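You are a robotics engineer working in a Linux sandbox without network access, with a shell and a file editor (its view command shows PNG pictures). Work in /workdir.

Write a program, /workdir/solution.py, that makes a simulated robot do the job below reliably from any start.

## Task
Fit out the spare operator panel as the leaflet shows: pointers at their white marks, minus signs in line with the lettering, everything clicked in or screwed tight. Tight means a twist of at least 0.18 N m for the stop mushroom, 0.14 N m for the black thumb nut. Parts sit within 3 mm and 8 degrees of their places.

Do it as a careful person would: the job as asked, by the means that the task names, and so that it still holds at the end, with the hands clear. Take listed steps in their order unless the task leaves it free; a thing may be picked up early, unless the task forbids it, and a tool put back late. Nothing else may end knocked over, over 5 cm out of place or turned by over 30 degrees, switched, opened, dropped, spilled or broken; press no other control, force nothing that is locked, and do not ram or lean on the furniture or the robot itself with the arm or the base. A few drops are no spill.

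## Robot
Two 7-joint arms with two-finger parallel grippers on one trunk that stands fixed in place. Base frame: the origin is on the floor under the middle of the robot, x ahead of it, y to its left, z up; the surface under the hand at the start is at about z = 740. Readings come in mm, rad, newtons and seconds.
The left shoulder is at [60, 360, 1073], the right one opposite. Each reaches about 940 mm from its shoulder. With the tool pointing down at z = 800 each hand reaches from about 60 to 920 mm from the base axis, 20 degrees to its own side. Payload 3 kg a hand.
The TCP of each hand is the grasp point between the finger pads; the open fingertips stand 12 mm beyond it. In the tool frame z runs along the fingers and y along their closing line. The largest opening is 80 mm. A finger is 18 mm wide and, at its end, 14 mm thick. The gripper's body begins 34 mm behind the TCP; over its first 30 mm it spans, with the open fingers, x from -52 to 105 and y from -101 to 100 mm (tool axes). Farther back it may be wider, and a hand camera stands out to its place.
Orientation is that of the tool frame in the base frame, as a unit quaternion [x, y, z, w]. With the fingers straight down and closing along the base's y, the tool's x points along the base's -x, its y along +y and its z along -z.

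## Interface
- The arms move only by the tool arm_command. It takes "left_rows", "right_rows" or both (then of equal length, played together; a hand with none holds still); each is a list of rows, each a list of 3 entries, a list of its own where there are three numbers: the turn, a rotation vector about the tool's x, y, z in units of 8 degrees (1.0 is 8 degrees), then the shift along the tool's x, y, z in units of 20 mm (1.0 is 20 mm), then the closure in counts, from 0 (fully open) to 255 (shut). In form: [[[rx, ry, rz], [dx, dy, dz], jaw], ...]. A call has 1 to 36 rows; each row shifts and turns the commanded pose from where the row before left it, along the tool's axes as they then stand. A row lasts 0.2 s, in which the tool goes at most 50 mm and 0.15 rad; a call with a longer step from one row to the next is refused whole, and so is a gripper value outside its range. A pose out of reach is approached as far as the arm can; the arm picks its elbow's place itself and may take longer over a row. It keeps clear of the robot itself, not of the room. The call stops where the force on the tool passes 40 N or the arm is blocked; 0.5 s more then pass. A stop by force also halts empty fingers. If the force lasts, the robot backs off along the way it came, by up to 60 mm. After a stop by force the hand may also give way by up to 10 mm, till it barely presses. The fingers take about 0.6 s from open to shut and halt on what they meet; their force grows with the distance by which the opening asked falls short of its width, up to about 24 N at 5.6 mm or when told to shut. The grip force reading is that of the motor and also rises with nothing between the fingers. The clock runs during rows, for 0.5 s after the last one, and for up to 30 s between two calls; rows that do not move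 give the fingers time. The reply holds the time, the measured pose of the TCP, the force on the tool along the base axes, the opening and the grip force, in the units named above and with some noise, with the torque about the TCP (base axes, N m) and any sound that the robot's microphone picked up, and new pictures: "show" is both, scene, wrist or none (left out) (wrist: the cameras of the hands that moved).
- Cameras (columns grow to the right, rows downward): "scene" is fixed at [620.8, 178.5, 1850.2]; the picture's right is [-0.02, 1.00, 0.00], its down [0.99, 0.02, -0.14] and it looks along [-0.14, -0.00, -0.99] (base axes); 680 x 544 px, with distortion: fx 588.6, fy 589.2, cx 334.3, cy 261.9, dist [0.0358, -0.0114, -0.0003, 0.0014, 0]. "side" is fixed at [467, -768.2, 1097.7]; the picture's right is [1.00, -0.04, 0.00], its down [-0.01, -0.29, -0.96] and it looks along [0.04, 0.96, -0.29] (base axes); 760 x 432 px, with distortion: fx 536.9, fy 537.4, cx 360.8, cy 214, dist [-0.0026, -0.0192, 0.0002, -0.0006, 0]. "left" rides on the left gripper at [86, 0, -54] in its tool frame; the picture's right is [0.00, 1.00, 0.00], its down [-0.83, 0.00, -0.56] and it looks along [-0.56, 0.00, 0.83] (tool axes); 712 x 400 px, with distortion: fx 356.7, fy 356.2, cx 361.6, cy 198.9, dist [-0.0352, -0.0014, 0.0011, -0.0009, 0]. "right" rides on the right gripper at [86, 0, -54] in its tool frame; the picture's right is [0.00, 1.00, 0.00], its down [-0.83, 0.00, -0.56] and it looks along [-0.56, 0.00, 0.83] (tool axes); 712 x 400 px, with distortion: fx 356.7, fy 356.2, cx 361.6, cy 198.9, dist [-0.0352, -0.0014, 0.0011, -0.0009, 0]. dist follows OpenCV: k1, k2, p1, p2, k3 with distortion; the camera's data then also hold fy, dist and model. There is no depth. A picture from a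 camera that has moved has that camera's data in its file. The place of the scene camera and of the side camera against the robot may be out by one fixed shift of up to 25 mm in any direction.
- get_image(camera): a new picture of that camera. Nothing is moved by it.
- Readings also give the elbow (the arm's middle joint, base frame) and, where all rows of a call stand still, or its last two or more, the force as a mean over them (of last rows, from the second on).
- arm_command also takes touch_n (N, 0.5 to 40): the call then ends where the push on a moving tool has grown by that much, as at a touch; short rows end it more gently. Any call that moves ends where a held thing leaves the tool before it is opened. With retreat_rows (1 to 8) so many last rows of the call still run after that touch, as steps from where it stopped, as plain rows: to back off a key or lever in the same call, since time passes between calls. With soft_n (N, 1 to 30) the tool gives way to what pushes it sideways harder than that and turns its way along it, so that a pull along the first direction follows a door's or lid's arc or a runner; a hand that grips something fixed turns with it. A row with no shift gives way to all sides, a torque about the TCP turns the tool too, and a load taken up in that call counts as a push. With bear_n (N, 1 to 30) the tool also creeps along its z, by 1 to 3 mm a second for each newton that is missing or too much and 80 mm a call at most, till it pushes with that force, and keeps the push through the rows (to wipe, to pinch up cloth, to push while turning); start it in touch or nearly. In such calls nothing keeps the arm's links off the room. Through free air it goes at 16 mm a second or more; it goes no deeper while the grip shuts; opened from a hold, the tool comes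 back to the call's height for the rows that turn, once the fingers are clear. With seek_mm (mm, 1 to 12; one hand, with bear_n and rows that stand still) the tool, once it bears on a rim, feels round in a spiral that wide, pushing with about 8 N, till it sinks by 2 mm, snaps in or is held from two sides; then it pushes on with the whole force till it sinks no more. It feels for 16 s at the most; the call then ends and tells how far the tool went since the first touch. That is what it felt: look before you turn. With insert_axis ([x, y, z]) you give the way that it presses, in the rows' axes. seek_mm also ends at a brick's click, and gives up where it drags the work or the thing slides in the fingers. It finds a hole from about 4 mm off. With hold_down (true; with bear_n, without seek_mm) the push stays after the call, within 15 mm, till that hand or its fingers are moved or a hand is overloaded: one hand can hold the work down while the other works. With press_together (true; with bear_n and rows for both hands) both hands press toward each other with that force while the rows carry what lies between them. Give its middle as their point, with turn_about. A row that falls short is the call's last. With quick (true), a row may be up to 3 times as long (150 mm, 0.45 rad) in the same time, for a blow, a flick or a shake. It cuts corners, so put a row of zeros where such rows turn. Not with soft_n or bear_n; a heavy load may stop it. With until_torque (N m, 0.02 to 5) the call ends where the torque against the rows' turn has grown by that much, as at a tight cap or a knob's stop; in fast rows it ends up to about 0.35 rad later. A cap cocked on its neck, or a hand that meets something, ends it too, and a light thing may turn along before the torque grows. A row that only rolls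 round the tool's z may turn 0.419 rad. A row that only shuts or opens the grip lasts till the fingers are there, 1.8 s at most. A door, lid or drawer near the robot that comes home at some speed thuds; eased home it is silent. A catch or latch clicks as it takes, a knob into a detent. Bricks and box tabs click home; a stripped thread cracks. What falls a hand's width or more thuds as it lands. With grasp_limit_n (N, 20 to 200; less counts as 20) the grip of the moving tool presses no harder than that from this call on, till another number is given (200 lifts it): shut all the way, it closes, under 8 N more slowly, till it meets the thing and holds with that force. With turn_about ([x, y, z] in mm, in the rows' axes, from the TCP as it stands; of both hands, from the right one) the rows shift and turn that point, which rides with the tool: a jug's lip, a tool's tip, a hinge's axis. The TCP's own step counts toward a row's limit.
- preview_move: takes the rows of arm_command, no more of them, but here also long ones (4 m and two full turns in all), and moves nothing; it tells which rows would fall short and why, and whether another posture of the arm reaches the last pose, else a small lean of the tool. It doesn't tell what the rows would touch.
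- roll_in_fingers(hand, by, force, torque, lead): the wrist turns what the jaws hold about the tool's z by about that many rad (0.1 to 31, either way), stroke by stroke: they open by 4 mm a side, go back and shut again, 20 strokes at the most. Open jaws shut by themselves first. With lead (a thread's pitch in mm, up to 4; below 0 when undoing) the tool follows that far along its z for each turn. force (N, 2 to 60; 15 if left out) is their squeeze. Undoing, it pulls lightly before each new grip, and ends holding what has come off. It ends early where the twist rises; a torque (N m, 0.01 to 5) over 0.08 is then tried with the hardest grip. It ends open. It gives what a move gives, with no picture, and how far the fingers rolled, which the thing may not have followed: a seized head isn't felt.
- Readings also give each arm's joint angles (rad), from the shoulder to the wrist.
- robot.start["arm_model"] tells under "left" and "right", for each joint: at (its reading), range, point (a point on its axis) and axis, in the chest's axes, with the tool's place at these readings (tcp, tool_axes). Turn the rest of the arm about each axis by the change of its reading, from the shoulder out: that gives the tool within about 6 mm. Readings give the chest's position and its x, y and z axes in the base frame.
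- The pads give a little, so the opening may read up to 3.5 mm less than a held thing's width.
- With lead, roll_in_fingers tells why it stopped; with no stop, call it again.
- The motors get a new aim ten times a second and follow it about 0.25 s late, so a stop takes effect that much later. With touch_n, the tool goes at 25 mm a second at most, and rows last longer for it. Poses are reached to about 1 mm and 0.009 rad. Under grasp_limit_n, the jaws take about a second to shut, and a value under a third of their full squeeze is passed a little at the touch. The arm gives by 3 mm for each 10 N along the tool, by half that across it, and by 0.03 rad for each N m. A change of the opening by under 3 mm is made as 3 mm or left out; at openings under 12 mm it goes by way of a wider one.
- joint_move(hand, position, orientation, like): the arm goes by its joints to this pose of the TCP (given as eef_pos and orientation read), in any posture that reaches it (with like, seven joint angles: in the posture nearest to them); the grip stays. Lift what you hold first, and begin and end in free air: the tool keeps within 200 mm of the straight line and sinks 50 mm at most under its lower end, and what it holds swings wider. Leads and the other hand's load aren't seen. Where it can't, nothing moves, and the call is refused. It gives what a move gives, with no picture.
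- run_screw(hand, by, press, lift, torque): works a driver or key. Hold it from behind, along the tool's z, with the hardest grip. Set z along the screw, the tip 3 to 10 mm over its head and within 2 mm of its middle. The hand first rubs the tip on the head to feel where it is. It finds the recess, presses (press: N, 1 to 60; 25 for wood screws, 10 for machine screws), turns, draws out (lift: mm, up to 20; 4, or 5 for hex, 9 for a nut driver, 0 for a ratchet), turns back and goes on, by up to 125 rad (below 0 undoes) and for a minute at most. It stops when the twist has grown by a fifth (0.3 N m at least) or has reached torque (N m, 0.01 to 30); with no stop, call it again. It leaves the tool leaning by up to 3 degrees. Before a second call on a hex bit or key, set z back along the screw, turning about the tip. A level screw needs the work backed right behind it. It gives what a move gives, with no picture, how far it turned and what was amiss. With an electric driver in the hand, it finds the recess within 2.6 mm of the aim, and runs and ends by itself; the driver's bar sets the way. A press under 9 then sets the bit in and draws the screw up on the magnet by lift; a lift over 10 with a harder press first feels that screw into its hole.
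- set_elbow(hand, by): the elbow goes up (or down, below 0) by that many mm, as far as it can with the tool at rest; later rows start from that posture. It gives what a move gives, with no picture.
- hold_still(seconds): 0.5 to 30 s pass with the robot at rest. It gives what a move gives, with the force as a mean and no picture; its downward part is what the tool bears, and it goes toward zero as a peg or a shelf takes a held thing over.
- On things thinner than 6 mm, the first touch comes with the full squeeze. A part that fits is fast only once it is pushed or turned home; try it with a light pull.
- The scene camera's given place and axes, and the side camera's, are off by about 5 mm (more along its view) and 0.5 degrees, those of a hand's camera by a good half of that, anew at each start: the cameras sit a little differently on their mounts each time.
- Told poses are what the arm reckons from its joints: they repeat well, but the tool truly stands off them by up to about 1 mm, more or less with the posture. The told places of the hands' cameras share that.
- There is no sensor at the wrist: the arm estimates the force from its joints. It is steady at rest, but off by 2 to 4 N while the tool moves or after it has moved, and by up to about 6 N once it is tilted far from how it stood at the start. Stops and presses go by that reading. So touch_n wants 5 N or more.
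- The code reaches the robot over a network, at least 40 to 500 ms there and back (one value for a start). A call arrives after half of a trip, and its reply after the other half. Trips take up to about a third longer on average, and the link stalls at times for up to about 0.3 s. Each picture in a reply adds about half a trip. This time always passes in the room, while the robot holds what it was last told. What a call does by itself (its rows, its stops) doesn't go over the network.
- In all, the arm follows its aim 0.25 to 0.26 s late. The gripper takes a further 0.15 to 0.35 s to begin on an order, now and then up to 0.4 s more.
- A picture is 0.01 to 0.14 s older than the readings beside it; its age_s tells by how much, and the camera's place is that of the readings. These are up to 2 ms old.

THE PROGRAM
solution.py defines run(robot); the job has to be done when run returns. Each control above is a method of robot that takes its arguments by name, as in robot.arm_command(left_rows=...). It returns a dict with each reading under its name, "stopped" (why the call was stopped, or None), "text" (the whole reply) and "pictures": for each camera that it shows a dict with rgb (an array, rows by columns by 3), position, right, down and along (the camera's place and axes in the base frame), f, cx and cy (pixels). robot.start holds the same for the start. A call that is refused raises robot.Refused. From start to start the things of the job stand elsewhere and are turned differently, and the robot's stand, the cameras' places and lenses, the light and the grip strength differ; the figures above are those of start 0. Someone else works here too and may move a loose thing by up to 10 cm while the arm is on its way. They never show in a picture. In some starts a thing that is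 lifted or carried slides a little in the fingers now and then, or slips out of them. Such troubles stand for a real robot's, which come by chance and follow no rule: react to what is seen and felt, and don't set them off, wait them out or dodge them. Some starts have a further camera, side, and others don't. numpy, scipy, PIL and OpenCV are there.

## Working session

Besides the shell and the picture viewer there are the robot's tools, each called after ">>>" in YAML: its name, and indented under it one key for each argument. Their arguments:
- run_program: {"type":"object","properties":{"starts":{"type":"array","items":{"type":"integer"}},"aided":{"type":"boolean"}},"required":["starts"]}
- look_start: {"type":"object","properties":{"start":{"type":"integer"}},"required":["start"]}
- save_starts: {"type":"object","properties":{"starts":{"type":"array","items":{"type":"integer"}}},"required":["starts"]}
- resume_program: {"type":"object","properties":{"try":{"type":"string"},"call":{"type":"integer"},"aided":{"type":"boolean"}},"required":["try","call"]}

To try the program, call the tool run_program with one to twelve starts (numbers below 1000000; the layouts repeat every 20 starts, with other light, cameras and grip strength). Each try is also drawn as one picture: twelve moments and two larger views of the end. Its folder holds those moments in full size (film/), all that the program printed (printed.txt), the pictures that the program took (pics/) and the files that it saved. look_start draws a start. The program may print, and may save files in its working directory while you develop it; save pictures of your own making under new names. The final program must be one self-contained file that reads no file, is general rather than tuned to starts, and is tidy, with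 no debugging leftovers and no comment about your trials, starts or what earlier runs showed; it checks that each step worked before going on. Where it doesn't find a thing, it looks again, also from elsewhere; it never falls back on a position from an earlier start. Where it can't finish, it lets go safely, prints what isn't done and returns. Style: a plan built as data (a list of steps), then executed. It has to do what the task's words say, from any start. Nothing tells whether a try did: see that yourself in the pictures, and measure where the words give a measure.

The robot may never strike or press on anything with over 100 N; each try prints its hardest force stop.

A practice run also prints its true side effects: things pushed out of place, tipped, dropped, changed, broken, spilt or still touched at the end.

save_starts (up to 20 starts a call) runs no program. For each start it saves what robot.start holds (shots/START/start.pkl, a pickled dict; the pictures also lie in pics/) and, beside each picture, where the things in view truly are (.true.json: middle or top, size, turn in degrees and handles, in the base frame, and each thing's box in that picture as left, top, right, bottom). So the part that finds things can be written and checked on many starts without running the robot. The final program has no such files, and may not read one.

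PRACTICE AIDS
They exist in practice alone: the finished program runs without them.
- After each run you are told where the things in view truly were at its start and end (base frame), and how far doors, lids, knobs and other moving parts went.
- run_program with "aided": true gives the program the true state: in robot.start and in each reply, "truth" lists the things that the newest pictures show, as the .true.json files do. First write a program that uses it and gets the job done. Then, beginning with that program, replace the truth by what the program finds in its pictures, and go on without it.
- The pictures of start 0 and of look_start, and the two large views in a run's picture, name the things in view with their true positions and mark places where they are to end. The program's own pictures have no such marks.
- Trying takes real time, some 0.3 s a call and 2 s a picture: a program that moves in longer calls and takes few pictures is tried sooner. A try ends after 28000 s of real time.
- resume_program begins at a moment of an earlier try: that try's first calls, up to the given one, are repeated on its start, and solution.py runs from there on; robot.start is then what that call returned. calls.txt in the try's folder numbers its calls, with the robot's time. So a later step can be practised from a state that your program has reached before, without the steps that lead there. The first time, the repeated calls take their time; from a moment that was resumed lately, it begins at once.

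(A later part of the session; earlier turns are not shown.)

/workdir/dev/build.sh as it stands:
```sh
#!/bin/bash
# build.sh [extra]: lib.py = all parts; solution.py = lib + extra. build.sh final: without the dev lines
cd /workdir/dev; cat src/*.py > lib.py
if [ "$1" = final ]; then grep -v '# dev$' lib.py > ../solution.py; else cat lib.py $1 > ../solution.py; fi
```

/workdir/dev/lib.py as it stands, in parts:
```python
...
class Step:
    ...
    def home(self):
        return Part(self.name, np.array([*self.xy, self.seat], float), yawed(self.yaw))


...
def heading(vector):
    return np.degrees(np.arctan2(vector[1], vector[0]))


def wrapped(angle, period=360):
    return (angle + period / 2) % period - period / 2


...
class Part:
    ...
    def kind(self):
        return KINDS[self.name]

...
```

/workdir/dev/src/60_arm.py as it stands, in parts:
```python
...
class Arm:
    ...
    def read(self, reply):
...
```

```bash
cd /workdir/dev && cat src/60_arm.py src/65_plan.py
```

```text
# ---------------------------------------------------------------- the arms

RESTING = np.array([0.2, 0.0, 0.0, 2.1, 0.0, 1.0, 0.0])
STIFFNESS = 2.4  # N for each mm that the arm is asked to go beyond what it meets


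class Trouble(Exception):
    """Something didn't work out, but another attempt may."""


class Stuck(Exception):
    """The job can't go on."""


class Chain:
    """An arm's joints, to tell ahead which poses it reaches and with how much to spare."""

    def __init__(self, model, chest, calibration):
        self.at, self.limits = np.array(model["at"], float), np.array(model["range"], float)
        self.points, axes = calibration.local(np.add(model["point"], chest), np.transpose(model["axis"]))
        self.tcp, self.tool = calibration.local(np.add(model["tcp"], chest), np.transpose(model["tool_axes"]))
        self.axes = axes.T
        self.limits[3, 0], self.limits[5, 0] = 0.55, 0.05  # short of a straight elbow and a straight wrist

    def forward(self, joints):
        R, shift, axes, points = np.eye(3), np.zeros(3), [], []
        for axis, point, angle in zip(self.axes, self.points, joints - self.at):
            axes.append(R @ axis)
            points.append(R @ point + shift)
            R = R @ cv2.Rodrigues(axis * angle)[0]
            shift = points[-1] - R @ point
        return R @ self.tcp + shift, R @ self.tool, np.array(axes), np.array(points)

    def solve(self, p, R):
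        """The joint angles for a pose in the usual posture, elbow up, and the least margin to a joint's end."""
        joints, (low, high) = RESTING.copy(), self.limits.T
        joints[6] = np.radians(heading((self.forward(joints)[1].T @ R)[:, 0])) * np.sign(self.axes[6] @ self.tool[:, 2])
        for _ in range(25):
            at, axes_now, axes, points = self.forward(joints)
            error = np.r_[(p - at) / 300, cv2.Rodrigues(R @ axes_now.T)[0][:, 0]]
            jacobian = np.c_[np.cross(axes, at - points) / 300, axes].T
            pull = -0.3 * joints * [0, 0, 1, 0, 0.3, 0, 0]
            step = pull + jacobian.T @ np.linalg.solve(jacobian @ jacobian.T + 0.002 * np.eye(6), error - jacobian @ pull)
            joints += step / max(1, abs(step).max() / 0.5)
            joints[:6] = np.clip(joints, low, high)[:6]
            if abs(error).max() < 0.003:
                break
        joints[6] = wrapped(joints[6] - self.limits[6].mean(), 2 * np.pi) + self.limits[6].mean()
        margin = np.minimum(joints - low, high - joints).min()
        return joints, margin if abs(error).max() < 0.01 else -1.0

    def sweep(self, joints, p, R):
        """The poses that the tool passes when the joints go straight from these angles to a pose."""
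        return [self.forward(angles)[:2] for angles in np.linspace(joints, self.solve(p, R)[0], 9)]


class Arm:
    def __init__(self, robot, side):
        self.robot, self.side, self.sign = robot, side, 1 if side == "left" else -1
        self.jaw, self.reply = 0, robot.start
        self.clicked = False            # a part was heard to snap in, and not to pop out again
        self.hold, self.grip = None, 0  # the held part in the tool's frame, and the opening on it
        self.troubled = []              # poses at which something went wrong
        self.adopt(Calibration(np.zeros(6), ROUGH_PANEL))

    def adopt(self, calibration):
        self.calibration = calibration
        self.chain = Chain(self.robot.start["arm_model"][self.side], self.robot.start["chest position"], calibration)
        self.read(self.reply)

    def read(self, reply):
        self.reply = reply
        p, quaternion, self.force, self.joints = (np.array(reply[f"{self.side}_{name}"], float) for name in
                                                  ("eef_pos", "orientation", "contact_force", "joint angles"))
        self.p, self.R = self.calibration.local(p, Rotation.from_quat(quaternion).as_matrix())
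        self.opening, self.squeeze = reply[f"{self.side}_width"], reply[f"{self.side}_finger_force"]
        heard = "".join(line for line in reply["text"].splitlines() if line.startswith("heard"))
        if "snap" in heard or "pop" in heard:
            self.clicked = heard.rfind("snap") > heard.rfind("pop")
        if heard: note("   ", heard)  # dev

    @property
    def held(self):
        return Part(self.hold.name, self.p + self.R @ self.hold.p, self.R @ self.hold.R)

    def bearing(self, p):
        return heading(p - self.chain.points[0])

    def across(self, p):
        """How far points lie beyond the robot's middle, on the other arm's side."""
        return -self.sign * (p[..., 1] + self.calibration.origin[1])

    def margin(self, p, R):
        return self.chain.solve(p, R)[1]

    def strain(self, p, R):
        """A cost for how hard the pose and the space above it are to reach, and for trouble met near it."""
        margin = self.margin(p, R)
        margin = min(margin, self.margin(p + 100 * UP, R)) if margin > 0.05 else margin
        wrist = p - 200 * R[:, 2]
        crossing = max(self.across(wrist) - 80, 0) / np.clip(wrist[0] - self.chain.points[0, 0] - 320, 25, 200)
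        troubles = sum(np.hypot(*(p - at)[:2]) < 30 and np.trace(axes.T @ R) > 2.9 for at, axes in self.troubled)
        return 0.08 / margin + crossing + 2 * troubles if margin > 0.05 else np.inf

    def is_at(self, p, R, mm, degrees):
        return np.linalg.norm(p - self.p) < mm and np.linalg.norm(turn_of(self.R.T @ R)) < degrees

    def is_wound(self):
        """Whether the joints have drifted from the usual posture."""
        joints, margin = self.chain.solve(self.p, self.R)
        return margin > 0 and abs(joints - self.joints).max() > 0.45

    def way(self, p, R, start=None, step=45):
        """The poses of a straight move. In a long one the tool turns the way that its joints allow."""
        start = self.p if start is None else start
        between = [] if self.is_at(np.r_[p[:2], self.p[2]], R, 150, 12) else self.chain.sweep(self.joints, p, R)[1:-1]
        keys = Rotation.from_matrix([self.R, *(axes for _, axes in between), R])
        turning = np.degrees((keys[:-1].inv() * keys[1:]).magnitude().max()) * (len(keys) - 1)
        shares = np.linspace(0, 1, 1 + int(np.ceil(max(np.linalg.norm(p - start) / step, turning / 8.2, 1))))
        return list(zip(start + np.outer(shares, p - start), Slerp(np.linspace(0, 1, len(keys)), keys)(shares).as_matrix()))

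    def play(self, rows, **options):
        """Run rows; gives why they were stopped, or None."""
        for first in range(0, len(rows), 36):
            self.read(self.robot.arm_command(**{f"{self.side}_rows": rows[first:first + 36]}, **options))
            if self.reply["stopped"]:
                if "as much as was asked" not in self.reply["stopped"] and "it sank" not in self.reply["stopped"]: note("   STOPPED:", self.reply["stopped"][:130], self.p, self.force)  # dev
                break
        if "out of reach" in self.reply["text"]: note("   ", [l for l in self.reply["text"].splitlines() if "out of reach" in l][0][:200], self.joints)  # dev
        return self.reply["stopped"]

    def still(self, rows):
        return [[[0, 0, 0], [0, 0, 0], self.jaw]] * rows

    def move(self, p, R=None, step=45, rest=0, **options):
        poses = self.way(p, self.R if R is None else R, step=step)
        rows = [[(turn_of(a.T @ b) / 8).tolist(), (a.T @ (to - at) / 20).tolist(), self.jaw]
                for (at, a), (to, b) in zip(poses, poses[1:])]
        return self.play(rows + self.still(rest), **options)

    def rise(self, by, **options):
        return self.move(self.p + by * UP, **options)

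    def feel(self, p, R, step, touch, slack):
        """Move till within slack of a pose, or till a touch is felt twice at one place; tells whether it got there."""
        for _ in range(4):
            before = self.p
            self.move(p, R, step=step, rest=1, touch_n=touch)
            if np.linalg.norm(self.p - p) < slack or np.linalg.norm(self.p - before) < 2:
                break
        return np.linalg.norm(self.p - p) < slack

    def settle(self, p, R):
        """Go to a pose close by and make up for what the arm falls short."""
        for _ in range(3):
            if not self.is_at(p, R, 0.35, 0.4):
                self.move(p, R, step=25, rest=1)

    def repose(self, p, R):
        """Go to a pose by the joints, into the usual posture, if the robot finds a way."""
        position, axes = self.calibration.base(p, R)
        before = self.joints  # dev
        try:
            self.read(self.robot.joint_move(hand=self.side, position=position.tolist(), like=self.chain.solve(p, R)[0].tolist(),
                                            orientation=Rotation.from_matrix(axes).as_quat().tolist()))
            note("   reposed", self.p, before, self.joints)  # dev
        except self.robot.Refused as refusal:
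            print(f"The {self.side} arm keeps its posture: {refusal}")
            note("   REFUSED", p, self.joints, self.chain.solve(p, R))  # dev

    def push(self, force, z):
        """Press down with about that force, on something that holds the TCP at height z."""
        self.rise(z - self.p[2] - (force - max(self.force[2], 0)) / STIFFNESS, step=1.5, rest=2)

    def seek(self):
        self.play(self.still(3), bear_n=10, seek_mm=4, insert_axis=(-self.R[2]).tolist())

    def roll(self, by, **options):
        """Turn what lies between the fingers; gives how far, and whether it got tight."""
        self.read(self.robot.roll_in_fingers(hand=self.side, by=by, force=15, **options))
        self.open_to(self.opening + 1)
        note("   roll", self.p, [l[:150] for l in self.reply["text"].splitlines() if not l.startswith(("left_", "right_", "chest", "time"))])  # dev
        return self.reply["fingers rolled"], "rose to the torque" in self.reply["text"]

    def open_to(self, width):
        """Set the opening that the next rows ask for."""
        self.jaw = int(np.clip(255 * (1 - width / 80), 0, 255))

    def set_fingers(self, width):
        self.open_to(width)
        self.play(self.still(3))

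    def release(self, width):
        """Open the fingers till they are free."""
        for extra in (0, 0, 4, 8):
            self.set_fingers(width + extra)
            if self.squeeze < 8 and self.opening > min(width, 80) - 2.5:
                break
            note("   not free", self.opening, width, self.squeeze)  # dev
        self.hold = None

    def look(self):
        reply = self.robot.get_image(camera=self.side)
        self.truth = reply.get("truth")  # dev
        return View(reply["pictures"][self.side], self.opening, self.calibration)



# ---------------------------------------------------------------- room for the hand

FINGER = np.vstack([spread((-9, -3, 3, 9), (0, 7, 14), (12, 4)), spread((-9, 0, 9), (16,), (-6,)),
                    spread((-10, 0, 10), (22,), (-14,)), spread((-10, 0, 10), (28,), (-22,))])
HAND_BODY = np.vstack([
    spread((-18, -6, 6, 18), np.linspace(-101, 101, 19), (-34,)), spread((-31, 31), np.linspace(-101, 101, 13), (-58, -85)),
    spread((-52, -41, -30), (-18, -6, 6, 18), (-43,)), spread((-52,), (-18, -6, 6, 18), (-54, -65, -77)),
    spread((70, 84, 98), (-22, -7, 7, 22), (-45,)), spread((110,), (-22, -7, 7, 22), (-64,)),
    *[ring(58, z, n=16) for z in (-100, -150, -200)]])
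LOAD = np.vstack([ring(29, 14, n=8), ring(15, 28, n=8)])  # what a held part may take up
COLUMNS, DEPTHS = np.arange(-640, 641, 8), np.arange(120, 420, 4)
LEAFLET_LEAN, CARTON_TOP = 0.56, TABLE + 90


def hand_points(opening):
    finger = FINGER + [0, opening / 2, 0]
    return np.vstack([finger, finger * [1, -1, 1], HAND_BODY])


class Room:
    """What the hand has to keep clear of."""

    def __init__(self):
        self.loose, self.fitted = [], []
        self.free = np.zeros((len(DEPTHS), len(COLUMNS)), bool)
        self.brown = self.free.copy()
        self.front, self.leaning = np.full(len(COLUMNS), DEPTHS[0]), np.zeros(len(COLUMNS), bool)

    def map_back(self, scene):
        """Note how far back the table is clear, and whether the leaning leaflet or a carton ends it."""
        cells = spread(DEPTHS, COLUMNS, (TABLE,)).reshape(*self.free.shape, 3)
        rgb, shown = scene.view.sample(scene.rgb, cells), scene.view.shows(cells)
        self.free |= shown & table_coloured(rgb)
        self.brown |= shown & (rgb[..., 0] > 1.35 * rgb[..., 2])
        taken = ~self.free
        for part in self.loose:
            taken &= np.hypot(*np.moveaxis(cells - part.middle, 2, 0)[:2]) > part.kind.radius + 18

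        def share_behind(mask):
            return cv2.blur(np.float32(mask), (3, 12), anchor=(1, 0), borderType=cv2.BORDER_REPLICATE)

        starts = taken & (share_behind(taken) > 0.6)
        starts[-1] = True
        first = starts.argmax(0)
        self.front = minimum_filter1d(DEPTHS[first], 3)
        self.leaning = share_behind(self.brown)[first, np.arange(len(first))] < 0.2

    def gaps(self, points, but=None):
        """The least distance of the points from each thing in the room, except the part given."""
        solids = np.array([(x, y, r, z) for x, y, r, z in POSTS]
                          + [(*part.middle[:2], np.hypot(*(part.points - part.middle)[:, :2].T).max(), part.points[:, 2].max())
                             for part in self.loose + self.fitted if part is not but])
        aside = np.hypot(points[:, :1] - solids[:, 0], points[:, 1:2] - solids[:, 1]) - solids[:, 2]
        blocks = [np.maximum((abs(points[:, :2]) - half).max(1), points[:, 2] - top).min()
                  for half, top in ((PANEL_HALF, 0), (FEET_HALF, TABLE + 5))]
        column = np.clip(np.round((points[:, 1] - COLUMNS[0]) / 8).astype(int), 0, len(COLUMNS) - 1)
        setback = np.where(self.leaning[column], LEAFLET_LEAN * (points[:, 2] - TABLE), 200 * (points[:, 2] > CARTON_TOP))
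        return np.r_[np.maximum(aside, points[:, 2:] - solids[:, 3]).min(0), blocks, points[:, 2].min() - TABLE,
                     (self.front[column] + setback - points[:, 0]).min() - 4]

    def clearance(self, p, R):
        """How far the open hand, with what it may hold, keeps from everything."""
        return self.gaps(np.vstack([hand_points(80), LOAD]) @ R.T + p).min()

    def crowding(self, p, R, opening, level, but):
        """A cost for how near the hand comes to things; infinite where it may touch one."""
        points = hand_points(opening) @ R.T + p
        tips = np.s_[:2 * len(FINGER), 2]
        points[tips] = np.maximum(points[tips], level + 7)  # the fingertips are meant to come near their level
        gaps = self.gaps(points, but)
        return np.inf if gaps.min() < 1.5 else 3 * np.exp(-gaps / 3).sum()

    def rests(self, arm, part):
        """The part, the same way up, at a few roomy places on the table that the arm reaches with ease."""
        spots = spread(range(-300, 101, 25), range(-425, 426, 25), (TABLE + 10,))
        room = np.array([np.delete(self.gaps(spot[None], part), -2).min() for spot in spots])
        reach = np.hypot(*(spots - arm.chain.points[0])[:, :2].T)
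        merit = np.minimum(room, 130) - 0.4 * np.maximum(abs(reach - 540) - 60, 0) - 0.05 * abs(spots[:, 1])
        merit -= np.maximum(arm.across(spots) - 40, 0)
        chosen = []
        for spot in spots[np.argsort(-merit), :2]:
            if len(chosen) < 3 and all(np.hypot(*(spot - other)) > 60 for other in chosen):
                chosen.append(spot)
        return [resting(part.name, xy, yawed(yaw) @ part.R, TABLE) for xy in chosen for yaw in range(0, 360, 30)]


# ---------------------------------------------------------------- choosing grasps

PICK_PLAY, RELEASE_PLAY = 9, 6  # how much wider than a part the fingers open
TURNING_SPOTS = [(-8, 143), (-14, -146)]  # at the panel's ends, where a tipped hand has room below it


@dataclass(eq=False)
class Grasp:
    p: np.ndarray
    R: np.ndarray
    width: float
    doubt: float = 0  # a cost for being shallow or askew
    askew: bool = False


@dataclass(eq=False)
class Place:
    p: np.ndarray
    R: np.ndarray
    goal: Part    # where the part is to be
    short: float  # by how much the fingertips keep it from getting there


@dataclass(eq=False)
class Move:
    """One transfer of a part."""
    cost: float
    arm: Arm
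    part: Part
    grasp: Grasp
    place: Place
    seats: bool


def lowest_tcp(R, level):
    """The height at which the fingertips just clear the level."""
    return level + 1.0 + 12 * abs(R[2, 2]) + 9 * abs(R[2, 0]) + 25 * abs(R[2, 1])


def pitch_of(R):
    return np.degrees(np.arccos(np.clip(-R[2, 2], -1, 1)))


def grasps(part, rough):
    """The ways to take a part from above with the jaws level; rough ones may leave it turned in the jaws."""
    kind, axis, points = part.kind, part.R[:, 2], part.points
    lying = abs(axis[2]) < 0.8
    facing = heading(axis if lying else part.R[:, 0])
    for yaw in range(0, 360, 15):
        askew = abs(wrapped(yaw, 90)) if lying or kind.square else 0
        line = tool_axes(facing + yaw)[:, 1]
        across = (points - part.middle) @ line
        width, point = np.ptp(across), part.middle + line * (across.max() + across.min()) / 2
        if askew and not rough:
            continue
        if lying and yaw % 180 == 0:
            width, point = kind.width, part.p + axis * kind.waist
        elif axis[2] > 0.8:
            width, point = width if askew else kind.width, part.p + axis * kind.grip
        for pitch, lift in product(range(-45, 31, 5) if rough else range(-40, 31, 10), (0, 2.5, 5)):
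            R = tool_axes(facing + yaw, pitch)
            z = max(point[2], lowest_tcp(R, part.level)) + lift
            if not lift or z < points[:, 2].max() + 7:
                yield Grasp(np.r_[point[:2], z], R, width, lift / 5 + askew / 10, askew > 0)


def spun(part, step=15):
    """The part turned about the vertical in all the ways that leave it looking the same."""
    return [Part(part.name, part.p, yawed(yaw) @ part.R) for yaw in range(0, 360, part.kind.period or step)]


def tipped(part, grasp, spots, lean):
    """The part tipped about the jaws' line to within lean of its next resting attitude on the way to upright."""
    wanted = (part.kind.side if part.tilt > 140 else 0) + lean
    tips = [turn(grasp.R[:, 1] * sign * (part.tilt - wanted)) @ part.R for sign in (1, -1)]
    return [resting(part.name, xy, yawed(yaw - heading(grasp.R[:, 1])) @ R, 0 if over_panel(np.array(xy)) else TABLE)
            for R in tips if abs(R[2, 2] - np.cos(np.radians(wanted))) < 0.05 for xy in spots for yaw in range(0, 360, 15)]


class Planner:
    """Weighs grasps and places for one arm and one part by room, reach and lean of the hand."""

    def __init__(self, room, arm, part):
        self.room, self.arm, self.part, self.known = room, arm, part, {}

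    def cost(self, p, R, opening, level, limit):
        """What a pose of the hand costs; only worked out in full if that is less than the limit."""
        cost = pitch_of(R) / 25 if pitch_of(R) < 79 else np.inf
        for term, work_out in (("room", lambda: self.room.crowding(p, R, opening, level, self.part)),
                               ("reach", lambda: self.arm.strain(p, R))):
            if cost >= limit:
                return np.inf
            key = (term, np.r_[p * 2, R.ravel() * 100, opening].astype(int).tobytes())
                self.known[key] = work_out()
            cost += self.known[key]
        return cost

    def place(self, grasp, held, goals, limit=np.inf):
        """The best of the goals for a part that lies as held does in this grasp: cost and place."""
        best = limit, None
        for goal in goals:
            motion = goal.R @ held.R.T
            p, R = goal.p + motion @ (grasp.p - held.p), motion @ grasp.R
            level = max(goal.level, goal.points[:, 2].min())
            short = max(0, lowest_tcp(R, level) - 0.5 - p[2])
            if short < 4.5:
                p, cost = p + UP * short, short / 2 + (3 - np.trace(motion)) / 10 + np.linalg.norm(p - grasp.p) / 1000
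                cost += self.cost(p, R, grasp.width + RELEASE_PLAY, level, best[0] - cost)
                if cost < best[0]:
                    best = cost, Place(p, R, goal, short)
        return best

    def transfer(self, part, goals, limit, seats=False, rough=False):
        """The best move of the part, lying thus, to one of its goals; None if none costs less than the limit."""
        def detour(grasp):
            return grasp.doubt + (3 - np.trace(self.arm.R.T @ grasp.R)) / 12 + np.linalg.norm(grasp.p - self.arm.p) / 1000

        best = None
        for grasp in sorted(grasps(part, rough), key=lambda grasp: detour(grasp) + pitch_of(grasp.R) / 25):
            cost = detour(grasp)
            cost += self.cost(grasp.p, grasp.R, grasp.width + PICK_PLAY, part.level, limit - cost)
            if cost < limit:
                more, place = self.place(grasp, part, goals(grasp), limit - cost)
                if place:
                    best, limit = Move(cost + more, self.arm, part, grasp, place, seats), cost + more - 0.1
        return best

    def onward(self, part, step, limit):
        """Seat the part if it is upright, else tip it up."""
        if part.tilt < 30:
            return self.transfer(part, lambda grasp: spun(step.home), limit, seats=True)
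        return self.transfer(part, lambda grasp: tipped(part, grasp, TURNING_SPOTS, 0), limit)

    def aside(self, step, planners):
        """Move the part to a clear spot from which it is easy to go on."""
        rests = self.room.rests(self.arm, self.part)
        while move := self.transfer(self.part, lambda grasp: rests, 20, rough=True):
            rest = move.place.goal
            if any(planner.onward(rest, step, 8) for planner in planners):
                return replace(move, cost=move.cost + 8)
            rests.remove(rest)
        return None


def cheapest(moves):
    return min(filter(None, moves), key=lambda move: move.cost, default=None)


def choose(room, arms, part, step):
    """The next move for a part: onward if that is easy, else first aside; None if there is no way."""
    planners = [Planner(room, arm, part) for arm in arms]
    move = cheapest(planner.onward(part, step, 16) for planner in planners)
    if move and move.cost < 10:
        return move
    return cheapest([move] + [planner.aside(step, planners) for planner in planners])
```

```bash
cd /workdir/dev && cat src/70_job.py
```

```text
# ---------------------------------------------------------------- the job

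CRUISE = 80  # the TCP's least height for moves across
# Views of the panel: place along it, swivel of the hand, distance, pitch. The last three are spares.
PANEL_VIEWS = [(0, 0, 260, -28), (90, 0, 200, 0), (-80, 0, 200, 0), (-30, -70, 190, 0), (30, -140, 190, 0),
               (30, 75, 190, 0), (0, 35, 230, -10), (0, -35, 230, -10), (0, -100, 230, 0)]
# Views of one side of the table: x, y, yaw, pitch.
SURVEY = [(100, 250, 0, -15), (-160, 250, 0, -25), (-130, 60, 0, -20), (60, 430, 0, -15)]
SEARCH = [(0, 60, 0, -10), (110, 40, 60, 0), (-90, 200, -90, -10), (120, 260, 90, -10), (-200, 430, 30, -15), (130, 500, 0, 0)]


class Job:
    def __init__(self, robot):
        self.arms = [Arm(robot, side) for side in ("left", "right")]
        self.room = Room()
        self.astray = set()  # names of parts that may lie any way up
        self.mirages = []    # sightings that came to nothing
        self.active = None   # the arm that is over the work
        self.move = None     # the transfer under way

    @property
    def todo(self):
        return [step for step in PLAN if step.home not in self.room.fitted]

    # ------------------------------------------------------------ getting about

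    def travel(self, arm, p, R):
        """Take the hand to a pose and feel its way down. One arm at a time is over the work."""
        if self.active not in (None, arm):
            self.park(self.active)
        self.active = arm
        if not arm.is_at(np.r_[p[:2], arm.p[2]], R, 6, 12):
            self.cross(arm, p, R)
        if not arm.is_at(p, R, 2, 1) and not arm.feel(p, R, 25, 15, 5):
            raise Trouble("the hand didn't get down to its place")

    def cross(self, arm, p, R):
        """Go up and across to above a pose, at a height where the hand is clear of everything."""
        for height in range(CRUISE, 261, 20):
            start, end = np.r_[arm.p[:2], max(height, arm.p[2])], np.r_[p[:2], max(height, p[2])]
            if all(self.room.clearance(*pose) > 6 for pose in arm.way(end, R, start, step=25)):
                break
        for pose in (start, arm.R), (end, R):
            if not arm.is_at(*pose, 2, 1) and arm.move(*pose):
                raise Trouble("the hand was stopped on its way")
        if arm.is_wound() or not arm.is_at(end, R, 8, 4):
            for _ in range(3):
                if min(self.room.clearance(*pose) for pose in arm.chain.sweep(arm.joints, end, R)) < 25:
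                    end = end + 50 * UP
                    arm.rise(50)
            arm.repose(end, R)
        if not arm.is_at(np.r_[p[:2], arm.p[2]], R, 8, 4):
            raise Trouble(f"the {arm.side} arm didn't reach its place")

    def park(self, arm):
        self.active = None
        with suppress(Trouble):
            self.travel(arm, *arm.calibration.local(np.array([350, 540 * arm.sign, 1070]), tool_axes(30 * arm.sign)))
        self.active = None

    def view_of(self, arm, target, distance, yaw, pitch):
        """Look at a point from as near to that direction as the arm gets."""
        poses = [looking_at(np.array(target, float), distance, yaw, pitch + extra) for extra in range(0, 31, 5)]
        arm.open_to(80)
        with suppress(Trouble):
            self.travel(arm, *next((pose for pose in poses if arm.margin(*pose) > 0.1), poses[0]))
        return arm.look()

    # ------------------------------------------------------------ looking

    def measure_panel(self):
        """Views of the holes from several sides tell each arm the panel's pose and how its camera sits."""
        for arm in self.arms:
            self.park(arm)
        for arm, y in zip(self.arms * 2, (30, -30, 250, -250)):
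            score, middle, yaw = find_panel(self.view_of(arm, (0, y, 0), 420, 0, -18))
            if score > 0.38:
                break
        else:
            raise Stuck("the panel wasn't found")
        rough = Calibration(np.zeros(6), ROUGH_PANEL + middle, yaw)
        for each in sorted(self.arms, key=lambda each: each is not arm):
            each.adopt(rough)
            views, misfit = [], np.inf
            for along, swivel, distance, pitch in PANEL_VIEWS:
                target = np.array([-10, along * each.sign, 0])
                views.append(self.view_of(each, target, distance, each.bearing(target) + swivel * each.sign, pitch))
                if len(views) >= 6:
                    calibration, misfit = calibrate(views, rough)
                    if misfit < 0.35:
                        break
            else:
                raise Stuck(f"the {each.side} arm couldn't measure the panel")
            note("calibrated", each.side, calibration.origin, "%.2f %.2f" % (calibration.yaw, misfit), len(views))  # dev
            each.adopt(calibration)

    def spot(self, view):
        """Read a view: its scene, and the parts still to be fitted that it shows."""
        scene = Scene(view, self.room.fitted)
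        return scene, scene.find(dict.fromkeys(step.name for step in self.todo), self.astray)

    def take_stock(self, view):
        """Add what a view from afar shows to the known loose parts."""
        scene, seen = self.spot(view)
        seen = [part for part in seen if not any(part.name == other.name and overlap(part, other) for other in self.mirages)]
        self.room.loose = distinct(seen + self.room.loose, [step.name for step in self.todo])
        return scene

    def survey(self, stations, until=None):
        """Look over the table; with until, only till a part of that name is known."""
        scenes = []
        for arm, (x, y, yaw, pitch) in product(sorted(self.arms, key=lambda arm: arm is not self.active), stations):
            if any(part.name == until for part in self.room.loose):
                break
            note("   survey", arm.side, x, y, until) if until else None  # dev
            scenes.append(self.take_stock(self.view_of(arm, (x, y * arm.sign, TABLE), 410, yaw * arm.sign, pitch)))
        return scenes

    def nearest(self, step):
        """The loose part for a step; looks again, and from elsewhere, if none is known."""
        for search, stations in enumerate((SURVEY, SEARCH, SURVEY + SEARCH)):
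            if search == 1:
                self.astray.add(step.name)
            if search == 2:
                self.mirages.clear()
            self.survey(stations, step.name)
            parts = [part for part in self.room.loose if part.name == step.name]
            if parts:
                return min(parts, key=lambda part: np.linalg.norm(part.p - step.home.p) - 9 * part.level - 500 * part.match)
        raise Stuck(f"no {step.name} was found")

    def sight(self, arm, part):
        """Look at a part from close by and measure how it lies; None if it isn't there."""
        view = arm.look()
        scene, seen = self.spot(view)
        seen = sorted((other for other in seen if view.shows(other.points, 12).all()), key=lambda other: -other.match)
        known = [other for other in self.room.loose if other is not part and not scene.lacks(other)
                 and not any(other.name == new.name and overlap(other, new) for new in seen)]
        for new in seen:
            if not any(in_line(view, new, other) for other in known + self.room.fitted):
                known.append(new)
        self.room.loose = known
        found = min((other for other in known if other in seen and other.name == part.name),
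                    key=lambda other: np.linalg.norm(other.p - part.p), default=None)
        if found is None:
            note("   sight: not there", part.middle)  # dev
            self.mirages.append(part)
            return None
        known.remove(found)
        known.append(measured(view, found)[0])
        keep("sight", arm, view, known[-1])  # dev
        note("   sight", known[-1].middle, "tilt %.0f match %.2f n %d" % (found.tilt, found.match, len(known)), against_truth(arm, known[-1]))  # dev
        return known[-1]

    def agreement(self, view, part):
        """Fit a part to a close view: the part as seen, and how well its edges and colours agree, up to 2."""
        seen, share = measured(view, part)
        match = Scene(view, self.room.fitted, part.p[:2]).placed(seen, 1).match
        note("   agree", seen.p - part.p, "turn %.1f share %.2f match %.2f" % (turn_of(seen.R @ part.R.T)[2], share, match), against_truth(self.active, seen))  # dev
        return seen, share + match if np.linalg.norm(seen.p - part.p) < 4 else 0

    # ------------------------------------------------------------ taking

    def size_up(self, step):
        """Find the part, choose a move and go over it, till a close look bears the choice out."""
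        part = None
        for _ in range(6):
            checked = part is not None
            part = part or self.nearest(step)
            self.move = checked and choose(self.room, [self.active], part, step) or choose(self.room, self.arms, part, step)
            if self.move is None:
                note("   no way", part.middle, part.tilt, part.match)  # dev
                self.room.loose.remove(part)
                self.mirages.append(part)
                raise Trouble(f"there is no way to take the {part.name}")
            arm, grasp = self.move.arm, self.move.grasp
            note("  move", arm.side, part.middle, "cost %.1f yaw %.0f pitch %.0f w %.0f doubt %.1f -> %s pitch %.0f" % (self.move.cost, heading(grasp.R[:, 1]) - 90, -np.degrees(np.arcsin(grasp.R[2, 0])), grasp.width, grasp.doubt, self.move.place.goal.p, pitch_of(self.move.place.R)))  # dev
            over = grasp.p + grasp.R[:, 2] * (CRUISE - grasp.p[2]) / grasp.R[2, 2]
            if checked and arm is self.active and arm.is_at(over, grasp.R, 60, 25):
                return
            arm.open_to(grasp.width + PICK_PLAY + 20)
            self.travel(arm, over, grasp.R)
            part = self.sight(arm, part)
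        raise Trouble(f"the {step.name} couldn't be made out")

    def take(self, move):
        """Grip the part, by one more look from just above it."""
        arm, part, grasp = move.arm, move.part, move.grasp
        clear = UP * (lowest_tcp(grasp.R, part.points[:, 2].max() + 5) - grasp.p[2])
        arm.open_to(grasp.width + PICK_PLAY)
        self.travel(arm, grasp.p + clear, grasp.R)
        arm.set_fingers(grasp.width + PICK_PLAY)
        arm.settle(grasp.p + clear, grasp.R)
        view = arm.look()
        keep("near", arm, view, part)  # dev
        seen, agreement = self.agreement(view, part)
        if agreement < 0.7:
            raise Trouble(f"the {part.name} isn't where it was")
        motion = seen.R @ part.R.T
        p, R = seen.p + motion @ (grasp.p - part.p), motion @ grasp.R
        arm.settle(p + clear, R)
        if not arm.feel(p, R, 4, 9, 2.5):
            raise Trouble(f"the fingers met something on their way to the {part.name}")
        arm.set_fingers(0)
        note("   grip", arm.p - p, "w %.1f of %.1f" % (arm.opening, grasp.width), arm.force, arm.squeeze)  # dev
        if not (part.kind.width if grasp.askew else grasp.width) - 3.5 < arm.opening < grasp.width + 1.5:
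            arm.release(grasp.width + PICK_PLAY)
            raise Trouble(f"the {part.name} wasn't gripped as meant")
        self.room.loose.remove(part)
        centred = seen.p + arm.R[:, 1] * ((arm.p - p) @ arm.R[:, 1])
        arm.hold, arm.grip = Part(part.name, (centred - arm.p) @ arm.R, arm.R.T @ seen.R), arm.opening

    def check_grip(self, arm):
        if arm.opening < 0.5 * arm.grip:
            raise Trouble(f"the {arm.hold.name} slipped out of the fingers")

    def check_hold(self, arm):
        """Make sure that the part is still in the fingers, and see where it lies in them now."""
        self.check_grip(arm)
        view, held, line = arm.look(), arm.held, arm.R[:, 1]
        leeway = [np.r_[3 * held.R[:, 2], 0, 0, 0], np.r_[1.5 * line, 0, 0, 0], np.r_[0, 0, 0, 3 * line]]
        p, R, share = fit_edges(view, held.kind, held.p, held.R, leeway, (12, 8, 6, 4, 3, 2, 2, 1.5))
        keep("hold", arm, view, held)  # dev
        note("   hold", (Part(held.name, p, R).middle - held.middle) @ arm.R, turn_of(R @ held.R.T) @ arm.R, "share %.2f w %.1f" % (share, arm.opening), against_truth(arm, held, arm.R))  # dev
        if np.linalg.norm(turn_of(R @ held.R.T)) < 8:  # too little to tell from noise
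            p, R = held.p + Part(held.name, p, R).middle - held.middle, held.R
        if share > 0.4:
            arm.hold = Part(held.name, (p - arm.p) @ arm.R, arm.R.T @ R)

    # ------------------------------------------------------------ putting down

    def bring(self, arm, goals, above):
        """Carry the held part to so far above the best of its goals; gives the place."""
        for look in (True, False):
            place = Planner(self.room, arm, None).place(Grasp(arm.p, arm.R, arm.grip), arm.held, goals)[1]
            if place is None:
                raise Trouble(f"the {arm.hold.name} can't be put down as it is held")
            hover = place.p + UP * (above - place.short)
            self.travel(arm, hover, place.R)
            arm.settle(hover, place.R)
            if look:
                self.check_hold(arm)
                goals = [place.goal]
        return place

    def let_go(self, arm):
        for _ in range(2):
            if arm.force[2] > 4:
                arm.rise(arm.force[2] / STIFFNESS - 0.5)
        arm.release(arm.opening + 1 + RELEASE_PLAY)

    def set_down(self, arm, goals):
        place = self.bring(arm, goals, 8)
        arm.feel(place.p - UP * 2.5, place.R, 1.5, 7, 4.5)
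        note("   down", arm.p - place.p, arm.force, "short %.1f" % place.short)  # dev
        self.let_go(arm)
        arm.move(arm.p - arm.R[:, 2] * 30 * (pitch_of(arm.R) > 45) + UP * 4, step=10)
        self.room.loose.append(replace(place.goal, score=1, match=1))
        self.astray.add(place.goal.name)

    def insert(self, arm, step):
        """Bring the held part into its hole or onto its post, feeling for it where it meets the rim."""
        place = self.bring(arm, spun(step.home), step.mouth - step.seat + 8)
        entered = min(step.rest + 3, (step.rest + step.mouth) / 2)
        arm.feel(place.p + UP * max(step.rest - step.seat - place.short - 0.7, -0.7), place.R, 2.5, 8, entered - step.rest + 0.7)
        note("   in", arm.p - place.p, arm.force, "underside %.1f short %.1f" % (arm.held.p[2], place.short))  # dev
        for _ in range(2):
            self.check_grip(arm)
            if arm.held.p[2] > entered + place.short and not arm.clicked:
                arm.seek()
                note("   seek", arm.p - place.p, arm.force, arm.reply["stopped"][25:70] if arm.reply["stopped"] else None)  # dev
        if arm.held.p[2] > entered + place.short and not arm.clicked:
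            raise Trouble(f"the {step.name} didn't go in")
        return place

    def lay(self, arm, step):
        self.insert(arm, step)
        self.let_go(arm)

    def click(self, arm, step):
        """Push the part in till it snaps: first as it is held, then from above with the shut fingers."""
        arm.clicked = False
        place = self.insert(arm, step)
        for force in (step.effort, step.effort + 5):
            if not arm.clicked:
                arm.push(force, place.p[2])
                note("   push", arm.p - place.p, arm.force, arm.clicked)  # dev
        self.let_go(arm)
        if not arm.clicked:
            self.press(arm, step)
        if not arm.clicked:
            self.take_back(step, replace(step.home, p=np.r_[step.xy, step.seat + 1]), "didn't click")

    def press(self, arm, step):
        top, planner = step.home.p + UP * (step.home.kind.height + 12), Planner(self.room, arm, None)
        R = min((tool_axes(yaw) for yaw in range(0, 360, 15)), key=lambda R: planner.cost(top, R, 0, top[2] - 12, np.inf))
        arm.rise(top[2] + 20 - arm.p[2])
        self.travel(arm, top + UP * 20, R)
        arm.set_fingers(0)
        arm.settle(top + UP * 20, R)
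        arm.feel(top, R, 2.5, 8, 4)
        for force in (step.effort + 4, step.effort + 10):
            if not arm.clicked:
                arm.push(force, top[2])
                note("   press", arm.p - top, arm.force, arm.clicked)  # dev
        arm.rise(35)

    def screw(self, arm, step):
        """Turn the part down its thread, a turn at a time, till it is tight."""
        self.lay(arm, step)
        xy, thread, rolled = (arm.p[:2] + step.xy) / 2, (step.rest - step.seat) / step.lead * 2 * np.pi, 0

        def turn_by(angle, **options):
            underside = np.interp(rolled, (0, thread), (step.rest, step.seat))
            arm.settle(np.r_[xy, underside + step.home.kind.grip], turn(swing(arm.R[:, 2], -UP)) @ arm.R)
            return arm.roll(angle, lead=np.sign(angle) * step.lead, **options)

        for _ in range(int(thread / 6.3) + 5):
            angle, tight = turn_by(6.3, torque=step.effort)
            rolled += angle
            if tight and rolled > thread - 7:
                return
            if tight:
                break
        for rolled in np.arange(min(rolled, thread), -1, -6.3):
            turn_by(-6.3, torque=2 * step.effort)
        arm.release(step.home.kind.width + PICK_PLAY)
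        self.take_back(step, replace(step.home, p=np.r_[step.xy, step.rest]), "didn't run down its thread")

    # ------------------------------------------------------------ checking and mending

    def check_home(self, step, view):
        """Make sure that a part sits in its place, turned as it should be; looks from elsewhere if in doubt."""
        arm, home = self.active, step.home
        keep("home", arm, view, home)  # dev
        seen, agreement = self.agreement(view, home)
        for swivel in (50, -50):
            if agreement < 0.6:
                view = self.view_of(arm, home.middle, 170, arm.bearing(home.p) + swivel, 0)
                seen, agreement = self.agreement(view, home)
        if agreement < 0.3:
            raise Trouble(f"the {step.name} isn't in its place")
        if home.kind.period == 180:
            scene = Scene(view, self.room.fitted, home.p[:2])
            seen = max((seen, replace(seen, R=yawed(90) @ seen.R)), key=lambda part: scene.placed(part, 1).score)
        if abs(wrapped(heading(seen.R[:, 0]) - step.yaw)) > (45 if home.kind.square else 5.5):
            self.take_back(step, seen, "is turned the wrong way")

    def take_back(self, step, part, fault):
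        """Pull a part that sits wrongly off its place, so that it is put aside and fitted anew."""
        self.room.fitted = [other for other in self.room.fitted if other is not step.home]
        self.room.loose.append(part)
        self.move = Planner(self.room, self.active, part).onward(part, step, 30)
        if self.move:
            self.take(self.move)
            self.active.rise(16, step=2)
        raise Trouble(f"the {step.name} {fault}")

    def recover(self, step, trouble):
        """After trouble: mind where it was met, and put aside what is held or look where it fell."""
        print(f"Trying again: {trouble}.")
        note("TROUBLE", trouble)  # dev
        arm, move = self.active, self.move
        self.astray.add(step.name)
        self.room.fitted = [other for other in self.room.fitted if other is not step.home]
        for _ in range(3):
            if move:
                move.arm.troubled += [(move.grasp.p, move.grasp.R), (move.place.p, move.place.R)]
            if arm is None or arm.hold is None:
                return
            arm.set_fingers(0)
            if arm.opening < 0.5 * arm.grip:
                arm.hold = None
                self.take_stock(self.view_of(arm, (*arm.p[:2], TABLE), 330, arm.bearing(arm.p), -20))
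                return
            with suppress(Trouble):
                self.set_down(arm, self.room.rests(arm, move.part))
                return
        raise Stuck(f"the {step.name} couldn't be put aside")

    # ------------------------------------------------------------ the steps

    def fit(self, step):
        """Move the step's part on till it is seated and seen to be home."""
        for _ in range(6):
            self.size_up(step)
            arm = self.move.arm
            self.take(self.move)
            if self.move.seats:
                {"click": self.click, "lay": self.lay, "screw": self.screw}[step.means](arm, step)
                arm.rise(CRUISE - arm.p[2])
                self.check_home(step, arm.look())
                self.room.fitted.append(step.home)
                return
            self.set_down(arm, [self.move.place.goal])
        raise Trouble(f"the {step.name} couldn't be stood upright")

    def see_to(self, step):
        for _ in range(10):
            note("STEP", step.name, step.xy, "attempt", _, "t", max(arm.reply["time"] for arm in self.arms))  # dev
            try:
                return self.fit(step)
            except Trouble as trouble:
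                self.recover(step, trouble)
        raise Stuck(f"the {step.name} couldn't be fitted")

    def look_over(self):
        """Check once more each part that no other covers."""
        view = None
        for step in sorted({step.xy: step for step in PLAN}.values(), key=lambda step: step.xy[1]):
            if view is None or not view.shows(step.home.points, 50).all():
                view = self.view_of(self.active, step.home.middle + [0, 40, 0], 210, 0, -20)
            note("LOOK", step.name)  # dev
            try:
                self.check_home(step, view)
            except Trouble as trouble:
                self.recover(step, trouble)
                self.see_to(step)
                view = None

    def carry_out(self):
        self.measure_panel()
        for scene in self.survey(SURVEY):
            self.room.map_back(scene)
        note("survey", len(self.room.loose), "parts")  # dev
        for step in PLAN:
            self.see_to(step)
        self.look_over()

    def stand_down(self):
        """Lower anything that is still held till it rests, let go and take the hand clear."""
        arm = self.active
        if arm and arm.hold:
            arm.feel(np.r_[arm.p[:2], lowest_tcp(arm.R, TABLE)], arm.R, 5, 8, 1)
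            self.let_go(arm)
        if arm:
            self.park(arm)


def run(robot):
    job = Job(robot)
    try:
        job.carry_out()
    except (Stuck, robot.Refused) as reason:
        print(f"Stopped: {reason}.")
    job.stand_down()
    print("Not done: " + ", ".join(step.name for step in job.todo) if job.todo else "The panel is fitted out.")
```

```bash
cd /workdir/dev && python - <<'E'
import re
p='src/70_job.py'; s=open(p).read()
s=s.replace("if abs(wrapped(heading(seen.R[:, 0]) - step.yaw)) > (45","if abs(wrapped(heading(seen.R[:, 0]) - step.yaw, home.kind.period or 360)) > (45")
open(p,'w').write(s)
E
./build.sh && python -c "import lib" && ls /workdir/runs | tail -5; grep -h "fingers rolled" /workdir/runs/018*/printed.txt | head -3; grep -rn "fingers rolled" /workdir/runs/0{0,1}*/calls.txt | head -3
```

```text
018_start7
018_start9
019_start1
020_start5
020_start7
   roll [ 0.4  0.7 -0.5] ['fingers rolled: 6.301'] [-0.1  0.7  0.5  1.8 -0.5  0.8 -2.2]
   roll [ 0.8  0.5 -2. ] ['fingers rolled: 6.301'] [-0.1  0.8  0.5  1.8 -0.5  0.8 -2.2]
   roll [ 0.6  0.9 -1. ] ['fingers rolled: 6.301'] [-0.1  0.8  0.6  1.8 -0.5  0.8 -2.2]
```

```bash
cd /workdir/dev && cat > x_keys.py <<'E'


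def run(robot):
    r = robot.roll_in_fingers(hand="left", by=1.0, force=15, lead=1.5, torque=0.3)
    print({k: v for k, v in r.items() if not k.startswith(("left_", "right_", "chest", "truth"))})
E
./build.sh x_keys.py
```

```text
(no output)
```

>>> run_program:
  starts: [0]

```text
start 0: the program ran to its end; ended at 4 s after 1 calls; force stops 0; side effects: none; picture: runs/021_start0/film.png
truly, at the start (base frame, mm): stop collar middle [593.0, 541.0, 745.0], turned 73.0 degrees; scale ring middle [664.0, -142.0, 744.0], turned 110.0 degrees; hand feed wheel middle [689.0, -234.0, 748.0], turned -121.0 degrees; green lamp lens middle [783.0, 421.0, 751.0], turned 11.0 degrees; orange lamp lens middle [399.0, 171.0, 751.0], turned -114.0 degrees; red lamp lens middle [698.0, 217.0, 751.0], turned -86.0 degrees; green push button middle [622.0, 435.0, 753.0], turned -144.0 degrees; red push button middle [426.0, 296.0, 753.0], turned -118.0 degrees; white push button middle [737.0, 350.0, 753.0], turned 147.0 degrees; blue push button middle [427.0, 96.0, 753.0], turned 86.0 degrees; pointer knob middle [313.0, 411.0, 749.0], turned 0.0 degrees; pointer knob middle [532.0, 393.0, 749.0], turned -77.0 degrees; pointer knob middle [486.0, -191.0, 749.0], turned 162.0 degrees; white plus keycap middle [797.0, -164.0, 750.0], turned -85.0 degrees; yellow minus keycap middle [420.0, -51.0, 750.0], turned -161.0 degrees; yellow minus keycap middle [712.0, -2.0, 750.0], turned 47.0 degrees
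truly, at the end (base frame, mm): stop collar middle [593.0, 541.0, 745.0], turned 73.0 degrees; scale ring middle [664.0, -142.0, 744.0], turned 110.0 degrees; hand feed wheel middle [689.0, -234.0, 748.0], turned -121.0 degrees; green lamp lens middle [783.0, 421.0, 751.0], turned 11.0 degrees; orange lamp lens middle [399.0, 171.0, 751.0], turned -114.0 degrees; red lamp lens middle [698.0, 217.0, 751.0], turned -86.0 degrees; green push button middle [622.0, 435.0, 753.0], turned -144.0 degrees; red push button middle [426.0, 296.0, 753.0], turned -118.0 degrees; white push button middle [737.0, 350.0, 753.0], turned 147.0 degrees; blue push button middle [427.0, 96.0, 753.0], turned 86.0 degrees; pointer knob middle [313.0, 411.0, 749.0], turned 0.0 degrees; pointer knob middle [532.0, 393.0, 749.0], turned -77.0 degrees; pointer knob middle [486.0, -191.0, 749.0], turned 162.0 degrees; white plus keycap middle [797.0, -164.0, 750.0], turned -85.0 degrees; yellow minus keycap middle [420.0, -51.0, 750.0], turned -161.0 degrees; yellow minus keycap middle [712.0, -2.0, 750.0], turned 47.0 degrees
{'stopped': 'the jaws are shut, and hold nothing', 'text': 'time: 4.3\nleft_eef_pos: [464.4, 303.4, 1035.1]\nleft_orientation: [0.0, 1.0, 0.0, -0.001]\nleft_contact_force: [0.0, 0.0, -0.1]\nleft_mean force: [0.02, -0.03, -0.06]\nleft_torque: [0.0, -0.01, 0.02]\nleft_width: 0.2\nleft_finger_force: 0.1\nleft_joint angles: [0.065, -0.38, 0.073, 2.566, 0.033, 0.956, 0.113]\nleft_elbow: [18.9, 357.2, 1397.0]\nright_eef_pos: [407.4, -50.5, 1105.6]\nright_orientation: [0.0, 1.0, 0.001, 0.0]\nright_contact_force: [0.0, 0.0, 0.0]\nright_mean force: [0.01, -0.06, 0.06]\nright_torque: [0.01, 0.0, 0.0]\nright_width: 79.9\nright_finger_force: 0.1\nright_joint angles: [0.569, -0.276, 0.147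, 2.278, 0.045, 1.136, 0.691]\nright_elbow: [46.9, -354.3, 1399.2]\nchest position: [-0.1, -0.1, 1073.0]\nchest axes: [[1.0, 0.0, 0.0], [0.0, 1.0, 0.0], [0.0, 0.0, 1.0]]\nfingers rolled: 0.0\nstrokes: 0\nstopped: the jaws are shut, and hold nothing', 'time': 4.3, 'fingers rolled': 0.0, 'strokes': 0, 'pictures': {}}
```

```bash
cd /workdir/dev && ./build.sh
```

```text
(no output)
```

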